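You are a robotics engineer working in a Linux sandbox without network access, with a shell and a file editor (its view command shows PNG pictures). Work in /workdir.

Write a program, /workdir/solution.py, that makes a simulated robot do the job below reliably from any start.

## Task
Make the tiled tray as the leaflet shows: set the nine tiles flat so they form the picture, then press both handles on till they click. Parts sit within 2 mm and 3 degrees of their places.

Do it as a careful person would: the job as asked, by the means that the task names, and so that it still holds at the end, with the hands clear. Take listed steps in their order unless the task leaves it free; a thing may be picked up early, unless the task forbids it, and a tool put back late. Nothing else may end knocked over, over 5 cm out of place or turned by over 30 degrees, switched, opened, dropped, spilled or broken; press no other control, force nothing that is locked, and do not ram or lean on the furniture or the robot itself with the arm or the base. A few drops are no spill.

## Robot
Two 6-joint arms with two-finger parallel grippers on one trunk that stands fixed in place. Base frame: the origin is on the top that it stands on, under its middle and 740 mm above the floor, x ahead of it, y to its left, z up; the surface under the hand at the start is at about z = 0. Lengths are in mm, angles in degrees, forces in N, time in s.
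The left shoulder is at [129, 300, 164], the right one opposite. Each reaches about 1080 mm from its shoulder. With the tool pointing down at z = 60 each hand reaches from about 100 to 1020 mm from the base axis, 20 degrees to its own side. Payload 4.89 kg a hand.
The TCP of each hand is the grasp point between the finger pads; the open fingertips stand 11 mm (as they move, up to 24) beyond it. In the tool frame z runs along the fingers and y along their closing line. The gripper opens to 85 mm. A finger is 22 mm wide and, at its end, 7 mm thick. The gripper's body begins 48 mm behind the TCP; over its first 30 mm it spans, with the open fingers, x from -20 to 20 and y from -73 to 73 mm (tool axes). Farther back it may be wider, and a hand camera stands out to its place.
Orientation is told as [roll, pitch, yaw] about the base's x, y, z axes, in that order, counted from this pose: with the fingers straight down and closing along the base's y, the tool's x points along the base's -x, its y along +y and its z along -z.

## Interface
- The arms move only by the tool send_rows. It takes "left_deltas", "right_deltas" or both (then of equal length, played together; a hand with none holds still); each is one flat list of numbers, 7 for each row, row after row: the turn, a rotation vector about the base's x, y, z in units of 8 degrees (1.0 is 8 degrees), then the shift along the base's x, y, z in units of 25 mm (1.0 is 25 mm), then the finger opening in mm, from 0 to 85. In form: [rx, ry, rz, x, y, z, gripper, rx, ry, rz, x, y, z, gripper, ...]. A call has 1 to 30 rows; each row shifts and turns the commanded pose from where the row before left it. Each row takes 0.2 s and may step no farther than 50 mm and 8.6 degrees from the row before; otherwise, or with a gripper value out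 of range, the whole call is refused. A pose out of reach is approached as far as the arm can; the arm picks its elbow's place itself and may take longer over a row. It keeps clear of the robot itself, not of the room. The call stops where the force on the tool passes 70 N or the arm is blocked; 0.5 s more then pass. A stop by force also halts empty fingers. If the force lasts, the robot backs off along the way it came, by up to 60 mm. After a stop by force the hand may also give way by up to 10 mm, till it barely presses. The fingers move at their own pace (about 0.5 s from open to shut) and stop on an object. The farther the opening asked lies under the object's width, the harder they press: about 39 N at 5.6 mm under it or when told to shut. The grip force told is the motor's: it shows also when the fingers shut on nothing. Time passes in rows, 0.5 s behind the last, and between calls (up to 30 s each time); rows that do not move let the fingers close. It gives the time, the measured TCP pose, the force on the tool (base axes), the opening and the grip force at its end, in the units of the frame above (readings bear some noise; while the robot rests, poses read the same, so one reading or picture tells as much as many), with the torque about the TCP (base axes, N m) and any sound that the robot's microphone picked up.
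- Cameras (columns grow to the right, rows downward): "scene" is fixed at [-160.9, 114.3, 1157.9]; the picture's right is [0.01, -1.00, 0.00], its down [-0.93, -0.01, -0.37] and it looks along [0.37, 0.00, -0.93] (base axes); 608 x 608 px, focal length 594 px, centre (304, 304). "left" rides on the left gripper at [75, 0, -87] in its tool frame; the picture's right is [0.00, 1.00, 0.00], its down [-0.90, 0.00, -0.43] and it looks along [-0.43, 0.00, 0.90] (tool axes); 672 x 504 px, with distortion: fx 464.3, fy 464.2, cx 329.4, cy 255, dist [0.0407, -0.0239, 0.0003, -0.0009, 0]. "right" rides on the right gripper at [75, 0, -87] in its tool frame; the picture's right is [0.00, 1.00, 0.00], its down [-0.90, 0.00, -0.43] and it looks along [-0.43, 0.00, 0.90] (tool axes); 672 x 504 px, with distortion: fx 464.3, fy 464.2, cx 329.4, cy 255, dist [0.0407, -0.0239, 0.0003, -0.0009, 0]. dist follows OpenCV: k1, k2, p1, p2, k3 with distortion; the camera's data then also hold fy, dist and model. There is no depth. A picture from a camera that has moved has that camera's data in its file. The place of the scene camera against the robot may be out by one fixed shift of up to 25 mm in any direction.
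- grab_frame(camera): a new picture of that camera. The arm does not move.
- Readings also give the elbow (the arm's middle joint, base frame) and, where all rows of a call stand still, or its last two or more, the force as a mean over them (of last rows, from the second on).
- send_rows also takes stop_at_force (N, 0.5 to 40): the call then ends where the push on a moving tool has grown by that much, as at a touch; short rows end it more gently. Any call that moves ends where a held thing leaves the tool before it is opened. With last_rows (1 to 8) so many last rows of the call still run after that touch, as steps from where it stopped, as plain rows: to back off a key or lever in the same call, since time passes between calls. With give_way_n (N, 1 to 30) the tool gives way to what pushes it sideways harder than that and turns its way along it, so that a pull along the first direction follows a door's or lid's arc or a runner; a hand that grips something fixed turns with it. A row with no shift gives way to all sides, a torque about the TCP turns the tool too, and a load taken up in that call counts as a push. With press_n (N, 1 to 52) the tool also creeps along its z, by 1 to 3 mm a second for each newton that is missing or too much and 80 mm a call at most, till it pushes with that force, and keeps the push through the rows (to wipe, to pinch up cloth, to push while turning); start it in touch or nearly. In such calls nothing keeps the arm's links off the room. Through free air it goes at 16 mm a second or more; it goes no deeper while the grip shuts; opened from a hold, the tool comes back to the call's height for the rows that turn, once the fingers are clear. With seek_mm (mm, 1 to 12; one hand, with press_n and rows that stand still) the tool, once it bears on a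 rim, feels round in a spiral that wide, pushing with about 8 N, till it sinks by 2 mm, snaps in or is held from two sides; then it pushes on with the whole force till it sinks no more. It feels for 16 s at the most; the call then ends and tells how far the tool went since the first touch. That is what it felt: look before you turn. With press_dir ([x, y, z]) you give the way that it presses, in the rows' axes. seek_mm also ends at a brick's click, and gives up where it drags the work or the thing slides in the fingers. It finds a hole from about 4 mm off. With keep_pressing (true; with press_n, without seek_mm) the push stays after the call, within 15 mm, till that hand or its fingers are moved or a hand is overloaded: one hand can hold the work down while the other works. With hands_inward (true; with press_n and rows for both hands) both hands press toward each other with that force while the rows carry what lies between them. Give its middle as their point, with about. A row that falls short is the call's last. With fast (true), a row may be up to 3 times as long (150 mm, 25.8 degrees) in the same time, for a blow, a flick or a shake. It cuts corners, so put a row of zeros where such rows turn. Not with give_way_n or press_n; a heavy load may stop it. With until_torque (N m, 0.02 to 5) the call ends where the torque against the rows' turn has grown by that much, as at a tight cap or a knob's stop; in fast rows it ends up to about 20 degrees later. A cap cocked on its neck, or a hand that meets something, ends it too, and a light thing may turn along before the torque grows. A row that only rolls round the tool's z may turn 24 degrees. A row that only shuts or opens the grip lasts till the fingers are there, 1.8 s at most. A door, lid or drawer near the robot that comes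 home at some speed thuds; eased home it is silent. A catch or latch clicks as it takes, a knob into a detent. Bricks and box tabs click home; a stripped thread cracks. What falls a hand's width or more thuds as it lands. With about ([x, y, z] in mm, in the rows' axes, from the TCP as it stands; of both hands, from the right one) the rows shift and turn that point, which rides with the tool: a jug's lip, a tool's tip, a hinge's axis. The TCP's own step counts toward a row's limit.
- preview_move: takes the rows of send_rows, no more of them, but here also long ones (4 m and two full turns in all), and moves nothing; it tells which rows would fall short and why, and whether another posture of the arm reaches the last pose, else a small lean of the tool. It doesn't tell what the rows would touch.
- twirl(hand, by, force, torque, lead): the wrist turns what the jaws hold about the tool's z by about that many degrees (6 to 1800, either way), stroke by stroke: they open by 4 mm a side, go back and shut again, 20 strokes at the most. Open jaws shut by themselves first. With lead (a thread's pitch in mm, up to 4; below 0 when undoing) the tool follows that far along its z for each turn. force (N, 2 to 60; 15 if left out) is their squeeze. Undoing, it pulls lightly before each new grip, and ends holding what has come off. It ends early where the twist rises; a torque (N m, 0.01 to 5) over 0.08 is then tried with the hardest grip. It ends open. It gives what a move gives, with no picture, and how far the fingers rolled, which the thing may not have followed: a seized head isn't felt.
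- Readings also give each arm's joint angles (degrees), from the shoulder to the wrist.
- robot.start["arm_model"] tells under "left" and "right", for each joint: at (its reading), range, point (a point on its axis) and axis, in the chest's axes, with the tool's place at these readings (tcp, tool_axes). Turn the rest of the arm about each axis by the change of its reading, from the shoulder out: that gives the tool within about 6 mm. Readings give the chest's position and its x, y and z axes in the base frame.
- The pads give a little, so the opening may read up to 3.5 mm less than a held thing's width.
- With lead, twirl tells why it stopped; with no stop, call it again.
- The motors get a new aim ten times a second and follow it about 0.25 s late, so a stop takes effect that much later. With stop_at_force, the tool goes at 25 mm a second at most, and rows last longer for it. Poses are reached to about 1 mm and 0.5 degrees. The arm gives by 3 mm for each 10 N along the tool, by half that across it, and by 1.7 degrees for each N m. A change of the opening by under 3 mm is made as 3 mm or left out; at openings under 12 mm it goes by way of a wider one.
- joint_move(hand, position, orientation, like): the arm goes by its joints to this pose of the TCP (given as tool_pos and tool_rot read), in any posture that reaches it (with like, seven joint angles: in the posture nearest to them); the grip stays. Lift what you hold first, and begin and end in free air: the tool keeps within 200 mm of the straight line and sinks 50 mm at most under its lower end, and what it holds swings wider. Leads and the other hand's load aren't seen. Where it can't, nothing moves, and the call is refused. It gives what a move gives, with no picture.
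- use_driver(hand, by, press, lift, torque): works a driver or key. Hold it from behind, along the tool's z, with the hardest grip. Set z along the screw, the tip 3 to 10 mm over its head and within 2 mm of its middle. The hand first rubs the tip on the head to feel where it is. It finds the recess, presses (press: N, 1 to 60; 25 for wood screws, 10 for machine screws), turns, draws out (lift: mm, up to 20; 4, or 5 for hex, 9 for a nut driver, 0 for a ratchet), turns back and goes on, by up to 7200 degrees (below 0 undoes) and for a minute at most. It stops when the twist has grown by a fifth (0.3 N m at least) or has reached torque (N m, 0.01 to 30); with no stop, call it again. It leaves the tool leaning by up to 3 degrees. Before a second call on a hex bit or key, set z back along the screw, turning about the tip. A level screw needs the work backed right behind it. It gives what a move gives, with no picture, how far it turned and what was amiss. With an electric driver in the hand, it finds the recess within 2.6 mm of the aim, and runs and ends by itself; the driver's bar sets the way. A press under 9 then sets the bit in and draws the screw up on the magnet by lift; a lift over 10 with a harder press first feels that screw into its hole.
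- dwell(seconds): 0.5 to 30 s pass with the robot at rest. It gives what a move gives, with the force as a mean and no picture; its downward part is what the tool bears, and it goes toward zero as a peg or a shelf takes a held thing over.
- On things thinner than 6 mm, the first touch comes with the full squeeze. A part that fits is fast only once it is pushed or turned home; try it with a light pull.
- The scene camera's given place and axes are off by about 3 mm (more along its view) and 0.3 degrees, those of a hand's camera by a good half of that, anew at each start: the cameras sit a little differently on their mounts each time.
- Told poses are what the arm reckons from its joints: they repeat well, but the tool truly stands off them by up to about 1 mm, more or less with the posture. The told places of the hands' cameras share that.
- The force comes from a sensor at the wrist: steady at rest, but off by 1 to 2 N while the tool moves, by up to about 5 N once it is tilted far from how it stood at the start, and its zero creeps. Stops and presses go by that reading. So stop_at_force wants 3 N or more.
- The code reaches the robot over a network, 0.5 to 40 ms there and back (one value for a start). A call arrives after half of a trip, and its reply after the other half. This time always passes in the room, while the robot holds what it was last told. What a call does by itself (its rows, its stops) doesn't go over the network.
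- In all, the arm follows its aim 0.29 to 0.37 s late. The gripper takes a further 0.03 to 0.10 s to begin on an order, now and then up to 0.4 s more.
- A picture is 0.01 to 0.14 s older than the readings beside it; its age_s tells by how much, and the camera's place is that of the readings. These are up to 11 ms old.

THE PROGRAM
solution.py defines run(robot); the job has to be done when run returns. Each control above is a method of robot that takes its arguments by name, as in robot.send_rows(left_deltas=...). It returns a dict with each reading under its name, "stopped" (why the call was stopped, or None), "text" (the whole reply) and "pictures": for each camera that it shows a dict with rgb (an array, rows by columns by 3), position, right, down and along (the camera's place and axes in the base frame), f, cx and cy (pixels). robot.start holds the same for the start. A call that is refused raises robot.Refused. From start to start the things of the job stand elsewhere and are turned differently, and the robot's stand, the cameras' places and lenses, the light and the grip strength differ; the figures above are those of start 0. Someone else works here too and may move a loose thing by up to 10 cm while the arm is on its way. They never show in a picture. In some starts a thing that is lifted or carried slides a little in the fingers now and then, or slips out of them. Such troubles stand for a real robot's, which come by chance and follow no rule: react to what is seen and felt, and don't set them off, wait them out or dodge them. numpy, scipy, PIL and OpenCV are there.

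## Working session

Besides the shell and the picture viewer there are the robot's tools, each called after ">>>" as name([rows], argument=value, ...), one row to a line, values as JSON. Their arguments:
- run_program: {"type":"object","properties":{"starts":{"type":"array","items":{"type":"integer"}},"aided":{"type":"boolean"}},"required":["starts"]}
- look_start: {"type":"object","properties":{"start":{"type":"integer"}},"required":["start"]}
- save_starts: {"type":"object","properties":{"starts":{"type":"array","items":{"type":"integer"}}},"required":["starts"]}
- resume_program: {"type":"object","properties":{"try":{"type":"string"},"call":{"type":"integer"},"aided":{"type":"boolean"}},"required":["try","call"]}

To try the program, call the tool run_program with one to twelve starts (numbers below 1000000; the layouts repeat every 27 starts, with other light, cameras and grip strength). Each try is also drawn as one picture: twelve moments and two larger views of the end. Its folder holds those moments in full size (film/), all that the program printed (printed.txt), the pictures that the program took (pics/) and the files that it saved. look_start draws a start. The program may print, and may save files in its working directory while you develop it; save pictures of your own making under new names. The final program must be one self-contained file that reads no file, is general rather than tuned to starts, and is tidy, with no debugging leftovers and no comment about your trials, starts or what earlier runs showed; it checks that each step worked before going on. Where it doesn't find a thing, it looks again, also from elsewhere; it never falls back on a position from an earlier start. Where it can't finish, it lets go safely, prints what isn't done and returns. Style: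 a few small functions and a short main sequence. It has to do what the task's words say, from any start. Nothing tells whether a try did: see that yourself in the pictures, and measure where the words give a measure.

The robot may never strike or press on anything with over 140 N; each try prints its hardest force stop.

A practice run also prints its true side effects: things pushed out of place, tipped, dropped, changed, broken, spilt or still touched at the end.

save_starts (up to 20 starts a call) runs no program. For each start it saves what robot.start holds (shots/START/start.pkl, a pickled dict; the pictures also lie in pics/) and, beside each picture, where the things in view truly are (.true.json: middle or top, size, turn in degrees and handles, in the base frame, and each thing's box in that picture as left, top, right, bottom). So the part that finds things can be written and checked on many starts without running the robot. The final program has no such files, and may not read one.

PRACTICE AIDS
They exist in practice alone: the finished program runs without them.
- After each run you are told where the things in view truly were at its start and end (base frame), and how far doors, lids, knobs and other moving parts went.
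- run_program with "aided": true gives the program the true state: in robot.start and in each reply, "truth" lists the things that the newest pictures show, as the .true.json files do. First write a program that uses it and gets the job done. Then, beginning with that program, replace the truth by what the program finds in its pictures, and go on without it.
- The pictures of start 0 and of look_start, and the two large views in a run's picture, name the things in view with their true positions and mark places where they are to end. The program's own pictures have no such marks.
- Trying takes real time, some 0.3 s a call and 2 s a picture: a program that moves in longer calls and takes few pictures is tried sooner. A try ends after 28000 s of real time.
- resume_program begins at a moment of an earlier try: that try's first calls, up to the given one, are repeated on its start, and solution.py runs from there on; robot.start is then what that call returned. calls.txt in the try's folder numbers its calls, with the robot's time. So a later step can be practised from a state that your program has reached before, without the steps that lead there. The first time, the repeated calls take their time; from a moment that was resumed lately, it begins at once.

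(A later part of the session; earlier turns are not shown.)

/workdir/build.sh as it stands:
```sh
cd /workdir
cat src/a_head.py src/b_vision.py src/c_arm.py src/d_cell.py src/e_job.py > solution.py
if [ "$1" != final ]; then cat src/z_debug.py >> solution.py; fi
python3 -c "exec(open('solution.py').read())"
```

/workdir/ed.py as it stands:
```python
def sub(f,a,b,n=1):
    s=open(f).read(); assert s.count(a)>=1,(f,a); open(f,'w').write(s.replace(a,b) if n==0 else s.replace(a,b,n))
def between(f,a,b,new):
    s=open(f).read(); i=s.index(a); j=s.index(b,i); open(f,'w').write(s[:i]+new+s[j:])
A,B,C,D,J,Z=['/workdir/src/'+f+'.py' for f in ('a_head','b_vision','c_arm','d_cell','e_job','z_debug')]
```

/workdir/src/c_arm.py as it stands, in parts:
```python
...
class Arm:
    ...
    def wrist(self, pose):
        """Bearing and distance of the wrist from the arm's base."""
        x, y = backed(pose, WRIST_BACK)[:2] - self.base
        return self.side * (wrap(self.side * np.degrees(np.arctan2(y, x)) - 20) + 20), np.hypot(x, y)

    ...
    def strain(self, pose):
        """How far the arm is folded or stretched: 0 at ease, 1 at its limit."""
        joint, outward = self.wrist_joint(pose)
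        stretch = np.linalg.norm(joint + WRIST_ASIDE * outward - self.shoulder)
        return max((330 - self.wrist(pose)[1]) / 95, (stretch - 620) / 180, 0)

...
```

View /workdir/runs/023_start1/film.png

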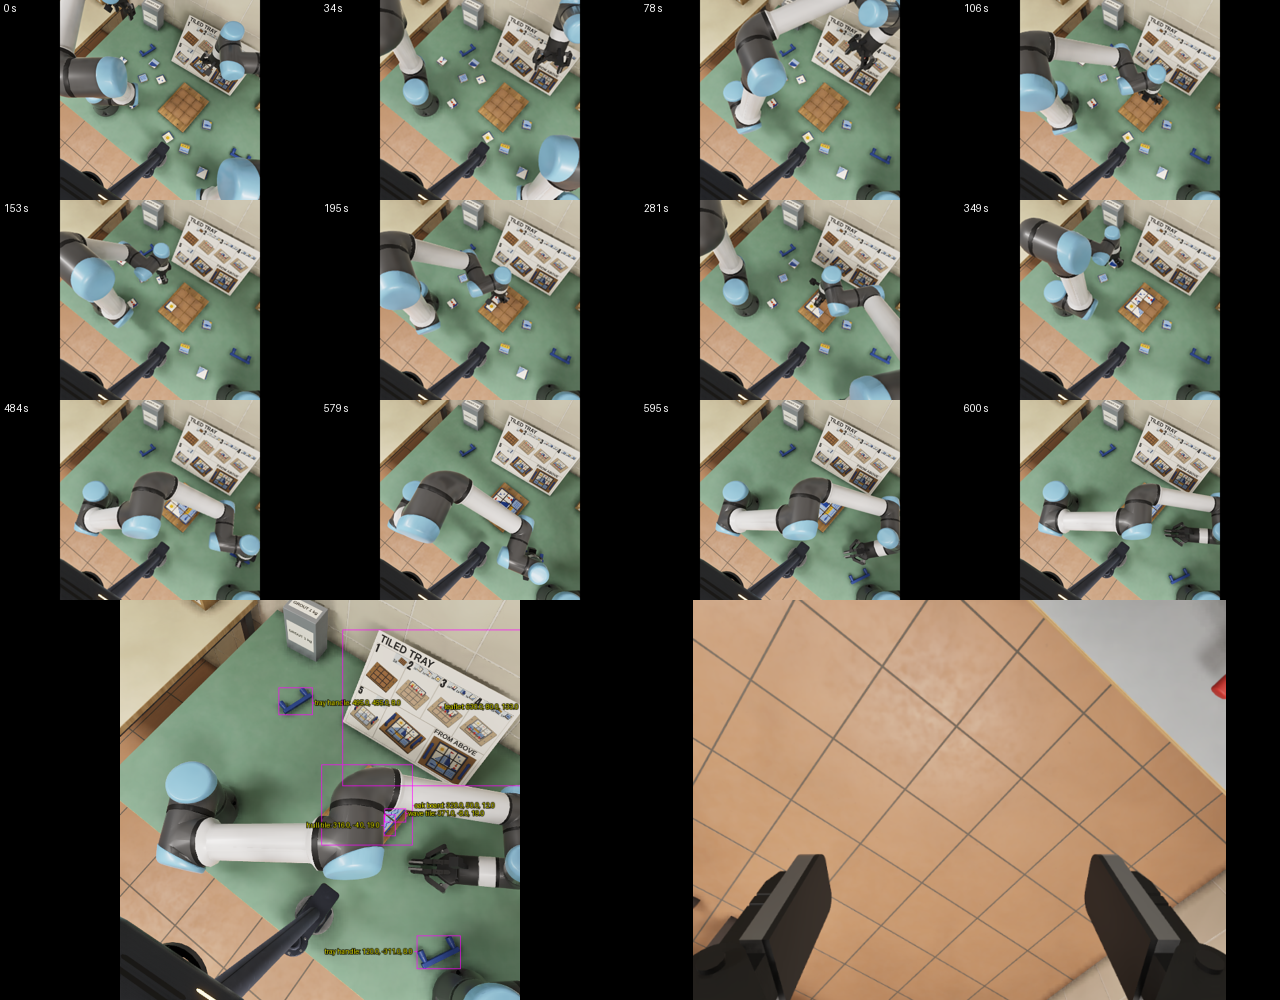

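```bash
cd /workdir && python3 - <<'E'
exec(open('ed.py').read())
sub(C,'return max((330 - self.wrist(pose)[1]) / 95, (stretch - 620) / 180, 0)','return max((330 - self.wrist(pose)[1]) / 95, (225 - stretch) / 95, (stretch - 620) / 180, 0)')
E
sh build.sh
```

```text
(no output)
```

>>> run_program(starts=[12,1,2,7,8,9])

```text
start 12: the program ran to its end; ended at 737 s after 495 calls; force stops 0; side effects: none; picture: runs/024_start12/film.png
truly, at the start (base frame, mm): oak board middle [329.0, 193.0, 12.0], turned -93.0 degrees; sun tile middle [282.0, -14.0, 5.0], turned -151.0 degrees; flag tile middle [228.0, 418.0, 5.0], turned 26.0 degrees; swallow tile middle [444.0, 517.0, 5.0], turned 133.0 degrees; foresail tile middle [159.0, 118.0, 5.0], turned -98.0 degrees; mainsail tile middle [108.0, 29.0, 5.0], turned 167.0 degrees; lighthouse tile middle [242.0, 574.0, 5.0], turned 102.0 degrees; sardine tile middle [273.0, -324.0, 5.0], turned 134.0 degrees; hull tile middle [367.0, -148.0, 5.0], turned 81.0 degrees; wave tile middle [364.0, 382.0, 5.0], turned 36.0 degrees; tray handle middle [179.0, 506.0, 21.0], turned -76.0 degrees; tray handle middle [101.0, -83.0, 8.0], turned -8.0 degrees; felt pad box middle [642.0, -311.0, 55.0], turned -100.0 degrees; cork sheet box middle [642.0, -303.0, 20.0], turned -94.0 degrees; grout box middle [692.0, 657.0, 85.0], turned -86.0 degrees; leaflet middle [613.0, 136.0, 133.0], turned -96.0 degrees
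truly, at the end (base frame, mm): oak board middle [330.0, 193.0, 12.0], turned -93.0 degrees; sun tile middle [386.0, 244.0, 19.0], turned -93.0 degrees; flag tile middle [383.0, 190.0, 19.0], turned -93.0 degrees; swallow tile middle [381.0, 136.0, 19.0], turned -93.0 degrees; foresail tile middle [332.0, 247.0, 19.0], turned -93.0 degrees; mainsail tile middle [329.0, 193.0, 19.0], turned -93.0 degrees; lighthouse tile middle [327.0, 138.0, 19.0], turned -93.0 degrees; sardine tile middle [278.0, 250.0, 19.0], turned -93.0 degrees; hull tile middle [275.0, 196.0, 19.0], turned -93.0 degrees; wave tile middle [273.0, 141.0, 19.0], turned -93.0 degrees; tray handle middle [335.0, 300.0, 35.0], turned -93.0 degrees; tray handle middle [324.0, 86.0, 35.0], turned 87.0 degrees
6  0.    0.14  0.    0.  ] 0.96
    fit wave look 57 [ 0.55  0.15  0.   -0.1   0.    0.  ] 0.96
    fit hull look 57 [-0.35 -0.27  0.   -0.11  0.    0.  ] 0.95
plan second handle: none previews 151 looks 57 t 642.4 cpu 79
plan second handle: left pick [194.49 510.4   46.22  13.89  45.  ] put [297.35 581.26  46.22 138.33  45.  ] previews 153 looks 57 t 642.4 cpu 80
    fit second handle look 58 [ 1.57 -0.28  0.   -0.08  0.    0.  ] 0.98
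  picked second handle gap 14.1 dz [ 0.26  0.   -0.12]
  board by left [329.66 193.16   0.   -93.09   0.     0.  ] look 59
    fit sun look 59 [ 0.44 -0.21  0.   -0.4   0.    0.  ] 0.97
    fit swallow look 59 [ 0.13  0.51  0.   -0.28  0.    0.  ] 0.97
    fit flag look 59 [-0.41 -0.31  0.    0.06  0.    0.  ] 0.97
    fit foresail look 59 [-0.52 -0.42  0.   -0.02  0.    0.  ] 0.96
    fit lighthouse look 59 [ 0.48  0.79  0.   -0.02  0.    0.  ] 0.96
    fit mainsail look 59 [ 0.01 -0.4   0.    0.32  0.    0.  ] 0.96
    fit sardine look 59 [-0.16 -0.49  0.    0.13  0.    0.  ] 0.96
    fit wave look 59 [ 0.58  0.12  0.   -0.12  0.    0.  ] 0.96
    fit hull look 59 [-0.33 -0.29  0.   -0.1   0.    0.  ] 0.95
plan second handle: left pick [310.   570.    45.46 138.33   0.  ] put [335.43 300.01  59.46  -3.09   0.  ] previews 158 looks 59 t 674.1 cpu 81
    fit second handle look 60 [-0.16 -0.38  0.   -0.41  0.    0.  ] 0.90
  picked second handle gap 14.1 dz [-0.27 -0.    0.54]
  aim board [ 0.33 -0.22  0.05] held [  -0.27    0.     46.   -180.      0.   -180.  ]
  TOP [-3.65  0.49 10.   -0.06 -0.3 ]
  DOWN [-0.35 -0.11  5.1  -0.05 -0.2 ]
  PEG 7 [0. 0. 0. 0. 0.] [ 0.25 -0.01  1.1  -0.05 -0.3 ]
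  PRESS 15 [ 0.29 -0.1   1.2  -0.06  0.  ] 
   !! t 722.9 left [335.3 299.4  79.9  -3.1   0.1] gap 0.0 ['heard: snap']
  PRESS 25 [ 0.19 -0.3   0.1  -0.06  0.1 ] snap
  board by left [329.48 193.28   0.   -93.17   0.     0.  ] look 62
    fit sun look 62 [ 0.49 -0.23  0.   -0.4   0.    0.  ] 0.97
    fit swallow look 62 [ 0.09  0.48  0.   -0.27  0.    0.  ] 0.97
    fit flag look 62 [-0.4  -0.35  0.    0.07  0.    0.  ] 0.97
    fit foresail look 62 [-0.46 -0.39  0.   -0.03  0.    0.  ] 0.96
    fit lighthouse look 62 [ 0.45  0.8   0.   -0.01  0.    0.  ] 0.97
    fit mainsail look 62 [ 0.03 -0.37  0.    0.32  0.    0.  ] 0.96
    fit sardine look 62 [-0.12 -0.44  0.    0.14  0.    0.  ] 0.96
    fit wave look 62 [ 0.55  0.17  0.   -0.12  0.    0.  ] 0.96
    fit hull look 62 [-0.32 -0.24  0.   -0.1   0.    0.  ] 0.95
The tray is made.

start 1: the program ran to its end; ended at 734 s after 472 calls; force stops 0; side effects: none; picture: runs/024_start1/film.png
truly, at the start (base frame, mm): oak board middle [320.0, 50.0, 12.0], turned 175.0 degrees; sun tile middle [123.0, 19.0, 5.0], turned -110.0 degrees; flag tile middle [333.0, 535.0, 5.0], turned 89.0 degrees; swallow tile middle [381.0, 260.0, 5.0], turned -29.0 degrees; foresail tile middle [80.0, -235.0, 5.0], turned 103.0 degrees; mainsail tile middle [443.0, 362.0, 5.0], turned 178.0 degrees; lighthouse tile middle [156.0, 299.0, 5.0], turned -17.0 degrees; sardine tile middle [309.0, -117.0, 5.0], turned -67.0 degrees; hull tile middle [125.0, -90.0, 5.0], turned -72.0 degrees; wave tile middle [321.0, 355.0, 5.0], turned 149.0 degrees; tray handle middle [495.0, 455.0, 8.0], turned -106.0 degrees; tray handle middle [275.0, -352.0, 8.0], turned -171.0 degrees; leaflet middle [630.0, 80.0, 133.0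], turned -88.0 degrees; grout box middle [692.0, 557.0, 85.0], turned -86.0 degrees
truly, at the end (base frame, mm): oak board middle [321.0, 50.0, 12.0], turned 175.0 degrees; sun tile middle [271.0, 109.0, 19.0], turned -5.0 degrees; flag tile middle [324.0, 105.0, 19.0], turned -5.0 degrees; swallow tile middle [379.0, 100.0, 19.0], turned -5.0 degrees; foresail tile middle [267.0, 55.0, 19.0], turned -5.0 degrees; mainsail tile middle [321.0, 51.0, 19.0], turned -5.0 degrees; lighthouse tile middle [375.0, 46.0, 19.0], turned -5.0 degrees; sardine tile middle [262.0, 0.0, 19.0], turned -5.0 degrees; hull tile middle [317.0, -3.0, 19.0], turned -5.0 degrees; wave tile middle [371.0, -8.0, 19.0], turned -5.0 degrees; tray handle middle [214.0, 59.0, 35.0], turned 175.0 degrees; tray handle middle [427.0, 42.0, 35.0], turned 175.0 degrees
7
    fit sardine look 65 [ 0.25 -0.49  0.    0.04  0.    0.  ] 0.96
    fit wave look 65 [ 0.77  0.29  0.   -0.15  0.    0.  ] 0.97
    fit hull look 65 [ 0.83  0.43  0.   -0.05  0.    0.  ] 0.96
plan second handle: left pick [454.65 466.84  28.6   73.59 -24.  ] put [330.62 354.87  20.1   83.34  70.  ] previews 108 looks 65 t 638.8 cpu 73
    fit second handle look 66 [-0.45  0.04  0.52  0.01 -0.15 -0.  ] 0.97
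  picked second handle gap 18.0 dz [0.   0.61 0.14]
  board by left [320.12  50.2    0.    -4.8    0.     0.  ] look 67
    fit sun look 67 [0.7  0.3  0.   0.06 0.   0.  ] 0.97
    fit swallow look 67 [-0.08  0.51  0.   -0.03  0.    0.  ] 0.97
    fit flag look 67 [-0.34  0.31  0.   -0.13  0.    0.  ] 0.97
    fit foresail look 67 [ 0.43  0.41  0.   -0.2   0.    0.  ] 0.97
    fit lighthouse look 67 [ 0.15  0.37  0.   -0.25  0.    0.  ] 0.97
    fit mainsail look 67 [ 0.53  0.42  0.   -0.17  0.    0.  ] 0.97
    fit sardine look 67 [ 0.27 -0.48  0.    0.02  0.    0.  ] 0.96
    fit wave look 67 [ 0.72  0.28  0.   -0.17  0.    0.  ] 0.97
    fit hull look 67 [ 0.85  0.43  0.   -0.04  0.    0.  ] 0.96
plan second handle: left pick [370.   330.    45.46  -6.66   0.  ] put [213.5   59.15  59.46  85.2    0.  ] previews 113 looks 67 t 670.4 cpu 75
    fit second handle look 68 [0.83 1.21 0.   0.84 0.   0.  ] 0.98
  picked second handle gap 14.1 dz [ 0.08  0.   -0.66]
  aim board [-0.07 -0.58  0.06] held [  0.08  -0.    44.8  180.     0.   180.  ]
  TOP [-0.88 -3.64 10.8   0.24 -0.1 ]
  DOWN [-0.88 -0.24 10.6  -0.26 -0.1 ]
  PEG 7 [0. 0. 0. 0. 0.] [-0.98  0.66 10.2  -0.36  0.3 ]
  DOWN [1.02 0.46 6.2  0.14 0.2 ]
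  PEG 7 [1.7 0.  0.  0.  0. ] [ 1.32  0.36  1.8   0.14 -0.1 ]
   !! t 717.1 left [214.1  57.3  79.7  84.9   0. ] gap 0.0 ['heard: snap']
  PRESS 15 [ 0.73 -1.16 -0.1  -0.36  0.  ] snap
  board by left [320.42  50.29   0.    -4.8    0.     0.  ] look 70
    fit sun look 70 [0.67 0.28 0.   0.08 0.   0.  ] 0.97
    fit swallow look 70 [-0.14  0.53  0.   -0.02  0.    0.  ] 0.97
    fit flag look 70 [-0.41  0.31  0.   -0.07  0.    0.  ] 0.97
    fit foresail look 70 [ 0.42  0.42  0.   -0.19  0.    0.  ] 0.97
    fit lighthouse look 70 [ 0.09  0.4   0.   -0.27  0.    0.  ] 0.97
    fit mainsail look 70 [ 0.48  0.44  0.   -0.16  0.    0.  ] 0.97
    fit sardine look 70 [ 0.24 -0.46  0.   -0.01  0.    0.  ] 0.96
    fit wave look 70 [ 0.68  0.31  0.   -0.15  0.    0.  ] 0.97
    fit hull look 70 [ 0.78  0.45  0.   -0.04  0.    0.  ] 0.96
The tray is made.

start 2: the program ran to its end; ended at 668 s after 408 calls; force stops 0; side effects: none; picture: runs/024_start2/film.png
truly, at the start (base frame, mm): oak board middle [172.0, -192.0, 12.0], turned -92.0 degrees; sun tile middle [320.0, -226.0, 5.0], turned 175.0 degrees; flag tile middle [401.0, 37.0, 5.0], turned -173.0 degrees; swallow tile middle [285.0, 74.0, 5.0], turned -21.0 degrees; foresail tile middle [237.0, -398.0, 5.0], turned 64.0 degrees; mainsail tile middle [402.0, 129.0, 5.0], turned -159.0 degrees; lighthouse tile middle [395.0, 267.0, 5.0], turned -165.0 degrees; sardine tile middle [447.0, -213.0, 5.0], turned 92.0 degrees; hull tile middle [319.0, -42.0, 5.0], turned 77.0 degrees; wave tile middle [304.0, 210.0, 5.0], turned -148.0 degrees; tray handle middle [94.0, 149.0, 8.0], turned -17.0 degrees; tray handle middle [371.0, -335.0, 8.0], turned 102.0 degrees; leaflet middle [616.0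, -71.0, 133.0], turned -81.0 degrees; grout box middle [692.0, 357.0, 85.0], turned -86.0 degrees
truly, at the end (base frame, mm): oak board middle [173.0, -192.0, 12.0], turned -92.0 degrees; sun tile middle [228.0, -139.0, 19.0], turned -92.0 degrees; flag tile middle [227.0, -193.0, 19.0], turned -92.0 degrees; swallow tile middle [225.0, -247.0, 19.0], turned -92.0 degrees; foresail tile middle [174.0, -138.0, 19.0], turned -91.0 degrees; mainsail tile middle [173.0, -192.0, 19.0], turned -92.0 degrees; lighthouse tile middle [171.0, -246.0, 19.0], turned -92.0 degrees; sardine tile middle [120.0, -136.0, 19.0], turned -92.0 degrees; hull tile middle [118.0, -191.0, 19.0], turned -92.0 degrees; wave tile middle [117.0, -245.0, 19.0], turned -92.0 degrees; tray handle middle [176.0, -85.0, 35.0], turned 89.0 degrees; tray handle middle [169.0, -299.0, 35.0], turned 89.0 degrees
    fit mainsail look 56 [-0.18  0.42  0.    0.04  0.    0.  ] 0.95
    fit sardine look 56 [-0.2   0.52  0.    0.04  0.    0.  ] 0.96
    fit wave look 56 [ 0.51 -0.06  0.   -0.09  0.    0.  ] 0.96
    fit hull look 56 [ 0.31 -0.09  0.   -0.56  0.    0.  ] 0.95
plan second handle: left pick [ 82.12 110.85  28.6  162.98 -24.  ] put [175.34 130.68  20.1  -51.12  70.  ] previews 86 looks 56 t 575.4 cpu 65
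    fit second handle look 57 [-1.17 -0.01 -0.12 -0.02  0.24 -0.  ] 0.93
  picked second handle gap 17.9 dz [ 0.   -0.35 -0.71]
  board by left [ 172.85 -192.2     0.    -91.65    0.      0.  ] look 58
    fit sun look 58 [-0.1   0.05  0.   -0.33  0.    0.  ] 0.97
    fit swallow look 58 [-0.22 -0.23  0.    0.05  0.    0.  ] 0.96
    fit flag look 58 [-0.31  0.01  0.    0.04  0.    0.  ] 0.96
    fit foresail look 58 [-0.37  0.3   0.    0.27  0.    0.  ] 0.95
    fit lighthouse look 58 [ 0.25 -0.27  0.    0.19  0.    0.  ] 0.96
    fit mainsail look 58 [-0.14  0.35  0.    0.05  0.    0.  ] 0.96
    fit sardine look 58 [-0.22  0.44  0.    0.07  0.    0.  ] 0.96
    fit wave look 58 [ 0.61 -0.18  0.   -0.11  0.    0.  ] 0.96
    fit hull look 58 [ 0.36 -0.18  0.   -0.58  0.    0.  ] 0.95
plan second handle: left pick [130.   120.    45.46  38.88   0.  ] put [175.94 -85.24  59.46 178.35   0.  ] previews 91 looks 58 t 605.8 cpu 67
    fit second handle look 59 [-2.71  6.91  0.   -4.48  0.    0.  ] 0.98
  picked second handle gap 14.1 dz [ 0.1  -0.    0.64]
  aim board [ 0.11 -0.24 -0.09] held [  0.1  -0.   46.1   0.    0.  180. ]
  TOP [ 3.24 -0.55 10.1   0.14 -0.2 ]
  DOWN [ 0.14 -0.15  8.7  -0.26  0.1 ]
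  PEG 7 [0. 0. 0. 0. 0.] [-0.76  0.55  1.1   0.14  0.8 ]
   !! t 651.2 left [ 175.9  -85.8   80.5 -181.6    0. ] gap 0.0 ['heard: snap']
  PRESS 15 [ 0.05 -0.45  0.7   0.14  0.  ] snap
  board by left [ 172.79 -192.22    0.    -91.66    0.      0.  ] look 61
    fit sun look 61 [-0.11  0.03  0.   -0.34  0.    0.  ] 0.97
    fit swallow look 61 [-0.34 -0.24  0.    0.07  0.    0.  ] 0.96
    fit flag look 61 [-0.38 -0.01  0.    0.05  0.    0.  ] 0.96
    fit foresail look 61 [-0.39  0.36  0.    0.24  0.    0.  ] 0.95
    fit lighthouse look 61 [ 0.15 -0.23  0.    0.17  0.    0.  ] 0.96
    fit mainsail look 61 [-0.21  0.4   0.    0.06  0.    0.  ] 0.96
    fit sardine look 61 [-0.23  0.5   0.    0.07  0.    0.  ] 0.96
    fit wave look 61 [ 0.52 -0.12  0.   -0.07  0.    0.  ] 0.96
    fit hull look 61 [ 0.27 -0.12  0.   -0.58  0.    0.  ] 0.95
The tray is made.

start 7: the program ran to its end; ended at 855 s after 466 calls; force stops 0; side effects: none; picture: runs/024_start7/film.png
truly, at the start (base frame, mm): oak board middle [329.0, 21.0, 12.0], turned 179.0 degrees; sun tile middle [327.0, -165.0, 5.0], turned -54.0 degrees; swallow tile middle [438.0, -168.0, 5.0], turned 169.0 degrees; foresail tile middle [146.0, -91.0, 5.0], turned -176.0 degrees; mainsail tile middle [143.0, 45.0, 5.0], turned -23.0 degrees; lighthouse tile middle [413.0, 193.0, 5.0], turned -46.0 degrees; hull tile middle [424.0, -291.0, 5.0], turned -97.0 degrees; wave tile middle [241.0, 268.0, 5.0], turned -52.0 degrees; tray handle middle [362.0, 321.0, 8.0], turned -18.0 degrees; tray handle middle [208.0, -324.0, 8.0], turned -86.0 degrees; grout box middle [692.0, 457.0, 85.0], turned -86.0 degrees; leaflet middle [621.0, -54.0, 133.0], turned -83.0 degrees
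truly, at the end (base frame, mm): oak board middle [329.0, 21.0, 12.0], turned 179.0 degrees; sun tile middle [382.0, -34.0, 19.0], turned 179.0 degrees; flag tile middle [329.0, -34.0, 19.0], turned 179.0 degrees; swallow tile middle [275.0, -33.0, 19.0], turned 179.0 degrees; foresail tile middle [383.0, 20.0, 19.0], turned 179.0 degrees; mainsail tile middle [329.0, 21.0, 19.0], turned 179.0 degrees; lighthouse tile middle [274.0, 22.0, 19.0], turned 179.0 degrees; sardine tile middle [384.0, 75.0, 19.0], turned 179.0 degrees; hull tile middle [330.0, 75.0, 19.0], turned 179.0 degrees; wave tile middle [275.0, 76.0, 19.0], turned 179.0 degrees; tray handle middle [208.0, -324.0, 8.0], turned -86.0 degrees
.  ] 0.96
    fit wave look 76 [ 0.08 -0.47  0.    0.03  0.    0.  ] 0.97
    fit hull look 76 [-0.04 -0.44  0.   -0.06  0.    0.  ] 0.96
plan first handle: left pick [ 250.96 -320.46   28.6    94.03  -24.  ] put [104.15 171.25  20.1  -59.33  70.  ] previews 138 looks 76 t 805.9 cpu 127
Setback: there is no way to the first handle
survey: looks 77 board [329.22  21.29   0.   179.41   0.     0.  ] missing []
   second handle [340.37 324.24   9.91  72.39   0.    94.  ]
   first handle [ 207.28 -302.18    9.91    4.11    0.     94.  ]
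  board by right [329.1   21.04   0.   179.46   0.     0.  ] look 78
    fit sun look 78 [ 0.31 -0.11  0.   -0.68  0.    0.  ] 0.96
    fit swallow look 78 [-0.57 -0.19  0.    0.06  0.    0.  ] 0.96
    fit flag look 78 [-0.54 -0.01  0.   -0.17  0.    0.  ] 0.96
    fit foresail look 78 [ 0.58 -0.26  0.    0.18  0.    0.  ] 0.96
    fit lighthouse look 78 [ 0.34 -0.54  0.    0.1   0.    0.  ] 0.96
    fit mainsail look 78 [-0.55 -0.13  0.   -0.03  0.    0.  ] 0.95
    fit sardine look 78 [-0.29 -0.44  0.    0.07  0.    0.  ] 0.96
    fit wave look 78 [ 0.04 -0.46  0.    0.02  0.    0.  ] 0.97
    fit hull look 78 [-0.06 -0.44  0.   -0.03  0.    0.  ] 0.96
plan first handle: left pick [ 250.71 -320.57   28.6    94.11  -24.  ] put [104.15 171.25  20.1  -59.33  70.  ] previews 143 looks 78 t 830.4 cpu 132
Setback: there is no way to the first handle
survey: looks 79 board [329.1   21.04   0.   179.46   0.     0.  ] missing []
   second handle [340.37 324.24   9.91  72.39   0.    94.  ]
   first handle [ 207.1  -302.2     9.91    4.28    0.     94.  ]
  board by right [329.28  21.02   0.   179.41   0.     0.  ] look 80
    fit sun look 80 [ 0.27 -0.09  0.   -0.65  0.    0.  ] 0.96
    fit swallow look 80 [-0.55 -0.16  0.    0.07  0.    0.  ] 0.96
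    fit flag look 80 [-0.55  0.01  0.   -0.13  0.    0.  ] 0.96
    fit foresail look 80 [ 0.55 -0.29  0.    0.22  0.    0.  ] 0.96
    fit lighthouse look 80 [ 0.36 -0.56  0.    0.14  0.    0.  ] 0.96
    fit mainsail look 80 [-0.56 -0.15  0.   -0.01  0.    0.  ] 0.95
    fit sardine look 80 [-0.32 -0.49  0.    0.05  0.    0.  ] 0.96
    fit wave look 80 [ 0.08 -0.51  0.    0.01  0.    0.  ] 0.97
    fit hull look 80 [-0.05 -0.48  0.   -0.04  0.    0.  ] 0.96
plan first handle: left pick [ 250.58 -320.46   28.6    94.28  -24.  ] put [104.15 171.25  20.1  -59.33  70.  ] previews 148 looks 80 t 854.8 cpu 138
Setback: there is no way to the first handle
Not done: first handle, second handle.

start 8: the program ran to its end; ended at 782 s after 461 calls; force stops 0; side effects: none; picture: runs/024_start8/film.png
truly, at the start (base frame, mm): oak board middle [323.0, -123.0, 12.0], turned -88.0 degrees; sun tile middle [277.0, -484.0, 5.0], turned 104.0 degrees; flag tile middle [191.0, 66.0, 5.0], turned -76.0 degrees; swallow tile middle [398.0, 113.0, 5.0], turned -1.0 degrees; foresail tile middle [243.0, -354.0, 5.0], turned 141.0 degrees; mainsail tile middle [159.0, -75.0, 5.0], turned 170.0 degrees; lighthouse tile middle [392.0, 201.0, 5.0], turned 51.0 degrees; sardine tile middle [332.0, -377.0, 5.0], turned -49.0 degrees; hull tile middle [184.0, -564.0, 5.0], turned 138.0 degrees; wave tile middle [313.0, 60.0, 5.0], turned -144.0 degrees; tray handle middle [209.0, 166.0, 8.0], turned 116.0 degrees; tray handle middle [139.0, -260.0, 8.0], turned 99.0 degrees; leaflet middle [593.0, -150.0, 133.0], turned -89.0 degrees; grout box middle [692.0, 357.0, 85.0], turned -86.0 degrees
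truly, at the end (base frame, mm): oak board middle [323.0, -122.0, 12.0], turned -88.0 degrees; sun tile middle [375.0, -66.0, 19.0], turned -88.0 degrees; foresail tile middle [321.0, -68.0, 19.0], turned -88.0 degrees; mainsail tile middle [323.0, -123.0, 19.0], turned -88.0 degrees; lighthouse tile middle [325.0, -176.0, 19.0], turned -88.0 degrees; sardine tile middle [267.0, -70.0, 19.0], turned -88.0 degrees; hull tile middle [269.0, -124.0, 19.0], turned -88.0 degrees; wave tile middle [270.0, -178.0, 19.0], turned -88.0 degrees; tray handle middle [326.0, -229.0, 35.0], turned 92.0 degrees; tray handle middle [320.0, -15.0, 35.0], turned 92.0 degrees
ok 60 [-0.34  0.54  0.    0.23  0.    0.  ] 0.97
    fit mainsail look 60 [ 0.26 -0.49  0.    0.06  0.    0.  ] 0.97
    fit sardine look 60 [-0.02 -0.46  0.   -0.04  0.    0.  ] 0.96
    fit wave look 60 [-0.31 -0.42  0.   -0.1   0.    0.  ] 0.97
    fit hull look 60 [-0.61  0.56  0.   -0.09  0.    0.  ] 0.96
plan second handle: left pick [ 180.07 -253.89   28.6   -80.51  -24.  ] put [174.94  77.75  20.1  -79.63  70.  ] previews 101 looks 60 t 668.6 cpu 74
    fit second handle look 61 [ 0.47 -0.06 -0.79  0.04 -0.53 -0.  ] 0.95
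  picked second handle gap 18.0 dz [ 0.    0.06 -0.51]
  board by right [ 323.66 -122.36    0.    -87.85    0.      0.  ] look 62
    fit sun look 62 [-0.38  0.07  0.    0.19  0.    0.  ] 0.97
    fit swallow look 62 [ 0.1   0.04  0.   -0.33  0.    0.  ] 0.97
    fit flag look 62 [ 0.22 -0.14  0.    0.16  0.    0.  ] 0.98
    fit foresail look 62 [-0.48 -0.43  0.    0.04  0.    0.  ] 0.97
    fit lighthouse look 62 [-0.31  0.47  0.    0.22  0.    0.  ] 0.97
    fit mainsail look 62 [ 0.3  -0.52  0.    0.07  0.    0.  ] 0.97
    fit sardine look 62 [ 0.02 -0.5   0.   -0.03  0.    0.  ] 0.96
    fit wave look 62 [-0.29 -0.45  0.   -0.09  0.    0.  ] 0.97
    fit hull look 62 [-0.61  0.52  0.   -0.13  0.    0.  ] 0.96
plan second handle: right pick [130.    90.    45.46  10.37   0.  ] put [ 319.64  -15.43   59.46 -177.85    0.  ] previews 107 looks 62 t 720.7 cpu 76
    fit second handle look 63 [-1.71  3.84  0.   -3.18  0.    0.  ] 0.98
  picked second handle gap 14.0 dz [-0.8   0.    0.14]
  aim board [0.14 0.59 0.03] held [ -0.8   0.   45.6   0.    0.  180. ]
  TOP [ 3.42  0.38  9.9  -0.28  0.5 ]
  DOWN [ 0.12  0.38  1.1   0.22 -0.2 ]
   !! t 762.8 right [320.1 -14.7  80.5 181.9  -0.1] gap 0.0 ['heard: snap']
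  PRESS 15 [-0.08  0.85  0.7  -0.28 -0.1 ] snap
  board by right [ 323.74 -122.34    0.    -87.92    0.      0.  ] look 65
    fit sun look 65 [-0.33  0.04  0.    0.17  0.    0.  ] 0.97
    fit swallow look 65 [ 0.09  0.02  0.   -0.34  0.    0.  ] 0.97
    fit flag look 65 [ 0.24 -0.18  0.    0.16  0.    0.  ] 0.98
    fit foresail look 65 [-0.41 -0.41  0.    0.04  0.    0.  ] 0.97
    fit lighthouse look 65 [-0.32  0.49  0.    0.25  0.    0.  ] 0.97
    fit mainsail look 65 [ 0.31 -0.51  0.    0.06  0.    0.  ] 0.97
    fit sardine look 65 [ 0.07 -0.47  0.   -0.04  0.    0.  ] 0.96
    fit wave look 65 [-0.3  -0.42  0.   -0.1   0.    0.  ] 0.97
    fit hull look 65 [-0.56  0.55  0.   -0.11  0.    0.  ] 0.96
The tray is made.

start 9: the program ran to its end; ended at 800 s after 476 calls; force stops 0; side effects: none; picture: runs/024_start9/film.png
truly, at the start (base frame, mm): oak board middle [310.0, 78.0, 12.0], turned -90.0 degrees; sun tile middle [106.0, -3.0, 5.0], turned -142.0 degrees; flag tile middle [161.0, 161.0, 5.0], turned 112.0 degrees; swallow tile middle [455.0, 391.0, 5.0], turned -112.0 degrees; foresail tile middle [416.0, -109.0, 5.0], turned 71.0 degrees; mainsail tile middle [392.0, 281.0, 5.0], turned -30.0 degrees; lighthouse tile middle [254.0, 260.0, 5.0], turned 83.0 degrees; sardine tile middle [352.0, -399.0, 5.0], turned -139.0 degrees; hull tile middle [406.0, -234.0, 5.0], turned 119.0 degrees; wave tile middle [310.0, 379.0, 5.0], turned 61.0 degrees; tray handle middle [146.0, -230.0, 8.0], turned -176.0 degrees; leaflet middle [622.0, 99.0, 133.0], turned -93.0 degrees; grout box middle [692.0, 557.0, 85.0], turned -86.0 degrees
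truly, at the end (base frame, mm): oak board middle [310.0, 78.0, 12.0], turned -90.0 degrees; sun tile middle [364.0, 132.0, 19.0], turned -90.0 degrees; flag tile middle [364.0, 78.0, 19.0], turned -90.0 degrees; swallow tile middle [364.0, 24.0, 19.0], turned -90.0 degrees; foresail tile middle [311.0, 133.0, 19.0], turned -90.0 degrees; mainsail tile middle [310.0, 78.0, 19.0], turned -90.0 degrees; lighthouse tile middle [310.0, 23.0, 19.0], turned -90.0 degrees; sardine tile middle [256.0, 132.0, 19.0], turned -90.0 degrees; hull tile middle [256.0, 78.0, 19.0], turned -91.0 degrees; wave tile middle [256.0, 24.0, 19.0], turned -90.0 degrees; tray handle middle [311.0, 185.0, 35.0], turned 90.0 degrees; tray handle middle [310.0, -29.0, 35.0], turned 90.0 degrees
[310.91 184.74  59.46 179.64   0.  ] previews 107 looks 61 t 704.4 cpu 76
    fit second handle look 62 [-0.09 -2.8   0.   -4.84  0.    0.  ] 0.86
  picked second handle gap 14.0 dz [-0.18  0.    0.24]
  aim board [-0.28 -0.65  0.02] held [ -0.18  -0.    45.7    0.     0.   180.  ]
  TOP [ 4.27  0.98 12.6  -0.06  0.  ]
Setback: the second handle has moved in the fingers
survey: looks 64 board [309.58  78.02   0.   -90.34   0.     0.  ] missing []
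   second handle [132.34 118.14   0.    48.14   0.     0.  ]
  board by left [310.42  77.83   0.   -90.31   0.     0.  ] look 65
    fit sun look 65 [ 0.11 -0.46  0.    0.07  0.    0.  ] 0.98
    fit swallow look 65 [-0.38 -0.07  0.    0.15  0.    0.  ] 0.97
    fit flag look 65 [-0.64 -0.14  0.    0.12  0.    0.  ] 0.98
    fit foresail look 65 [-0.37  0.33  0.    0.06  0.    0.  ] 0.98
    fit lighthouse look 65 [ 0.53 -0.45  0.    0.04  0.    0.  ] 0.97
    fit mainsail look 65 [-0.17 -0.49  0.    0.21  0.    0.  ] 0.98
    fit sardine look 65 [ 0.17 -0.38  0.    0.21  0.    0.  ] 0.96
    fit wave look 65 [-0.23 -0.01  0.   -0.15  0.    0.  ] 0.97
    fit hull look 65 [-0.01 -0.2   0.   -0.75  0.    0.  ] 0.96
plan second handle: left pick [132.34 118.14  45.46  48.14   0.  ] put [311.01 184.83  59.46  -0.31   0.  ] previews 114 looks 65 t 743.3 cpu 78
    fit second handle look 66 [0.31 0.14 0.   0.06 0.   0.  ] 0.98
  picked second handle gap 14.0 dz [ 0.29 -0.    0.04]
  aim board [-0.33 -1.1  -0.03] held [  0.29  -0.    45.5  180.     0.   180.  ]
  TOP [-3.95 -0.06  9.9   0.04  0.1 ]
  DOWN [0.45 0.44 8.1  0.14 0.1 ]
  PEG 7 [0. 0. 0. 0. 0.] [ 0.45 -0.06  1.2  -0.36  0.2 ]
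  PRESS 15 [-0.07 -0.36  1.4   0.14 -0.2 ] 
   !! t 785.6 left [310.2 184.9  80.   -0.2   0. ] gap 0.0 ['heard: snap']
  PRESS 25 [ 0.23 -0.26  0.2   0.14  0.  ] snap
  board by left [310.14  77.96   0.   -90.34   0.     0.  ] look 68
    fit sun look 68 [ 0.24 -0.45  0.    0.08  0.    0.  ] 0.97
    fit swallow look 68 [-0.32 -0.07  0.    0.12  0.    0.  ] 0.97
    fit flag look 68 [-0.55 -0.14  0.    0.12  0.    0.  ] 0.97
    fit foresail look 68 [-0.25  0.38  0.    0.05  0.    0.  ] 0.97
    fit lighthouse look 68 [ 0.59 -0.4   0.    0.02  0.    0.  ] 0.96
    fit mainsail look 68 [-0.08 -0.45  0.    0.18  0.    0.  ] 0.97
    fit sardine look 68 [ 0.23 -0.35  0.    0.18  0.    0.  ] 0.96
    fit wave look 68 [-0.14  0.05  0.   -0.14  0.    0.  ] 0.97
    fit hull look 68 [ 0.07 -0.16  0.   -0.74  0.    0.  ] 0.96
The tray is made.
```

```bash
cd /workdir && for d in runs/024_start*; do echo "== $d"; grep -E "Setback|!!|: none|TOP|PEG" $d/printed.txt | grep -v snap | cut -c1-170 | uniq | head -24; done
```

```text
== runs/024_start1
   !! t 376.9 left [443.1 362.4  51.6  -2.1  -0.2] gap 42.0 ['stopped in row 4 (left hand): the held thing left the tool; the commanded pose is now the measured one']
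Setback: the left arm fell short: stopped in row 4 (left hand): the held thing left the tool; the commanded pose is now the measured one
   !! t 404.1 left [435.9 272.9  54.   36.9  -0.4] gap 42.0 ['stopped in row 9 (left hand): the held thing left the tool; the commanded pose is now the measured one']
Setback: the left arm fell short: stopped in row 9 (left hand): the held thing left the tool; the commanded pose is now the measured one
Setback: the mainsail isn't where it was
  TOP [-0.4  -3.79  9.9  -0.2   0.  ]
  PEG 7 [0. 0. 0. 0. 0.] [0.8  0.21 1.   0.2  0.4 ]
  TOP [-0.88 -3.64 10.8   0.24 -0.1 ]
  PEG 7 [0. 0. 0. 0. 0.] [-0.98  0.66 10.2  -0.36  0.3 ]
  PEG 7 [1.7 0.  0.  0.  0. ] [ 1.32  0.36  1.8   0.14 -0.1 ]
== runs/024_start12
plan flag: none previews 88 looks 21 t 198.5 cpu 56
plan lighthouse: none previews 108 looks 34 t 326.7 cpu 63
  TOP [-3.18  0.33  9.6   0.36 -0.1 ]
  PEG 7 [0. 0. 0. 0. 0.] [ 0.52  0.33  1.   -0.14  0.3 ]
plan second handle: none previews 151 looks 57 t 642.4 cpu 79
  TOP [-3.65  0.49 10.   -0.06 -0.3 ]
  PEG 7 [0. 0. 0. 0. 0.] [ 0.25 -0.01  1.1  -0.05 -0.3 ]
== runs/024_start2
  TOP [ 3.32 -1.03 10.   -0.12  0.  ]
  TOP [ 3.24 -0.55 10.1   0.14 -0.2 ]
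  PEG 7 [0. 0. 0. 0. 0.] [-0.76  0.55  1.1   0.14  0.8 ]
== runs/024_start7
Setback: there is no way to the first handle
== runs/024_start8
plan sun: none previews 10 looks 8 t 86.4 cpu 44
Setback: the fingers didn't close on the foresail
plan hull: none previews 74 looks 49 t 499.3 cpu 65
  TOP [-3.75 -0.39 10.3   0.37 -0.2 ]
  TOP [ 3.42  0.38  9.9  -0.28  0.5 ]
== runs/024_start9
plan first handle: none previews 80 looks 51 t 521.5 cpu 65
Setback: the fingers didn't close on the first handle
  TOP [ 4.07 -0.3  10.2   0.24 -0.1 ]
  PEG 7 [0. 0. 0. 0. 0.] [-1.13  0.3   1.4   0.04  0.6 ]
  TOP [ 4.27  0.98 12.6  -0.06  0.  ]
Setback: the second handle has moved in the fingers
  TOP [-3.95 -0.06  9.9   0.04  0.1 ]
  PEG 7 [0. 0. 0. 0. 0.] [ 0.45 -0.06  1.2  -0.36  0.2 ]
```

```bash
cd /workdir && grep -B3 -A4 "didn't close" runs/024_start8/printed.txt runs/024_start9/printed.txt | cut -c1-220; grep -B1 -A3 "plan sun" runs/024_start8/printed.txt | cut -c1-200;  grep -A2 "plan hull" runs/024_start8/printed.txt | cut -c1-200; grep -A6 "t 404.1" runs/024_start1/printed.txt | cut -c1-200; grep -B3 -A8 "isn't where" runs/024_start1/printed.txt | cut -c1-200
```

```text
runs/024_start8/printed.txt-calibrated left [ 0.16  0.91 -3.56 -0.47  0.24  0.21] board [ 322.56 -122.32    0.    -87.95    0.      0.  ]
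runs/024_start8/printed.txt-  board by left [ 322.88 -122.42    0.    -87.92    0.      0.  ] look 31
runs/024_start8/printed.txt-    fit foresail look 32 [ 1.61 -1.3   0.    0.29  0.    0.  ] 0.96
runs/024_start8/printed.txt:Setback: the fingers didn't close on the foresail
runs/024_start8/printed.txt-survey: looks 33 board [ 322.88 -122.42    0.    -87.92    0.      0.  ] missing []
runs/024_start8/printed.txt-   hull [ 184.95 -564.57   10.    137.93    0.      0.  ]
runs/024_start8/printed.txt-   sardine [ 331.86 -376.08   10.    -48.42    0.      0.  ]
runs/024_start8/printed.txt-   wave [ 314.76   58.67   10.   -144.42    0.      0.  ]
--
runs/024_start9/printed.txt-plan first handle: none previews 80 looks 51 t 521.5 cpu 65
runs/024_start9/printed.txt-plan first handle: left pick [ 132.17 -231.83   24.96  -86.59   -0.  ] put [ 183.64 -137.01   24.96 -153.9    -0.  ] previews 82 looks 51 t 521.5 cpu 66
runs/024_start9/printed.txt-    fit first handle look 52 [-0.79  0.04  0.52  0.01 -0.09 -0.  ] 0.95
runs/024_start9/printed.txt:Setback: the fingers didn't close on the first handle
runs/024_start9/printed.txt-survey: looks 53 board [310.33  78.01   0.   -90.23   0.     0.  ] missing []
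runs/024_start9/printed.txt-   second handle [147.88 360.96   9.91  60.54  -0.    94.  ]
runs/024_start9/printed.txt-   first handle [ 214.84 -151.16    9.91  -87.18    0.     94.  ]
runs/024_start9/printed.txt-  board by left [310.1   77.97   0.   -90.43   0.     0.  ] look 54
   lighthouse [392.11 199.54  10.    50.25   0.     0.  ]
plan sun: none previews 10 looks 8 t 86.4 cpu 44
plan sun: right pick [ 287.27 -484.35   24.21   14.26   30.  ] put [ 346.78 -547.89   24.21  -49.31   30.  ] previews 13 looks 8 t 101.4 cpu 45
calibrated right [ 1.46 -0.82  0.32 -0.32  0.05 -0.01] board [ 323.46 -122.74    0.    -87.94    0.      0.  ]
    fit sun look 15 [ 2.23 -1.24  0.    0.29  0.    0.  ] 0.98
  picked sun gap 50.0 dz [0.   0.41 0.39]
plan sun: right pick [ 340.   -540.     21.5   -49.31    0.  ] put [ 375.97  -66.32   35.5  -177.94    0.  ] previews 23 looks 15 t 153.7 cpu 47
    fit sun look 16 [0.38 0.28 0.   0.35 0.   0.  ] 0.97
  picked sun gap 50.0 dz [0.   0.05 1.1 ]
  INHAND [(array([ 0.15,  0.49, -3.01,  0.35, -1.15, -0.42]), 0.964)]
plan hull: none previews 74 looks 49 t 499.3 cpu 65
plan hull: right pick [ 192.67 -571.54   24.21  -42.07   30.  ] put [ 289.44 -634.36   24.21  -24.8    30.  ] previews 77 looks 49 t 512.7 cpu 66
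    fit hull look 50 [0.63 0.78 0.   0.26 0.   0.  ] 0.97
  picked hull gap 50.0 dz [ 0.55 -0.    0.89]
plan hull: right pick [ 280.  -630.    21.5 -114.8    0. ] put [ 268.51 -123.99   35.5     2.06    0.  ] previews 81 looks 50 t 535.1 cpu 66
  board by right [ 323.33 -122.83    0.    -87.87    0.      0.  ] look 51
    fit hull look 52 [ 0.54  0.26  0.   -0.74  0.    0.  ] 0.96
   !! t 404.1 left [435.9 272.9  54.   36.9  -0.4] gap 42.0 ['stopped in row 9 (left hand): the held thing left the tool; the commanded pose is now the measured one']
Setback: the left arm fell short: stopped in row 9 (left hand): the held thing left the tool; the commanded pose is now the measured one
survey: looks 43 board [320.12  50.2    0.    -4.76   0.     0.  ] missing []
   sardine [ 308.79 -117.17   10.    -67.06    0.      0.  ]
   first handle [ 295.1  -347.42    9.91  -81.3     0.     94.  ]
   hull [124.06 -90.38  10.   -72.22   0.     0.  ]
   wave [320.07 356.09  10.   148.61   0.     0.  ]
    fit lighthouse look 44 [ 0.09  0.41  0.   -0.24  0.    0.  ] 0.97
plan mainsail: left pick [438.83 300.81  21.5  -39.11   0.  ] put [320.35  50.22  35.5  175.19   0.  ] previews 70 looks 44 t 414.5 cpu 57
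    fit mainsail look 45 None 0.04
Setback: the mainsail isn't where it was
survey: looks 46 board [320.35  50.22   0.    -4.81   0.     0.  ] missing []
   sardine [ 308.79 -117.17   10.    -67.06    0.      0.  ]
   first handle [ 295.1  -347.42    9.91  -81.3     0.     94.  ]
   hull [124.06 -90.38  10.   -72.22   0.     0.  ]
   wave [320.26 355.94  10.   148.64   0.     0.  ]
   second handle [501.   475.55   9.91 -16.41   0.    94.  ]
   mainsail [456.28 213.13  10.   143.2    0.     0.  ]
  board by left [320.08  50.32   0.    -4.73   0.     0.  ] look 47
```

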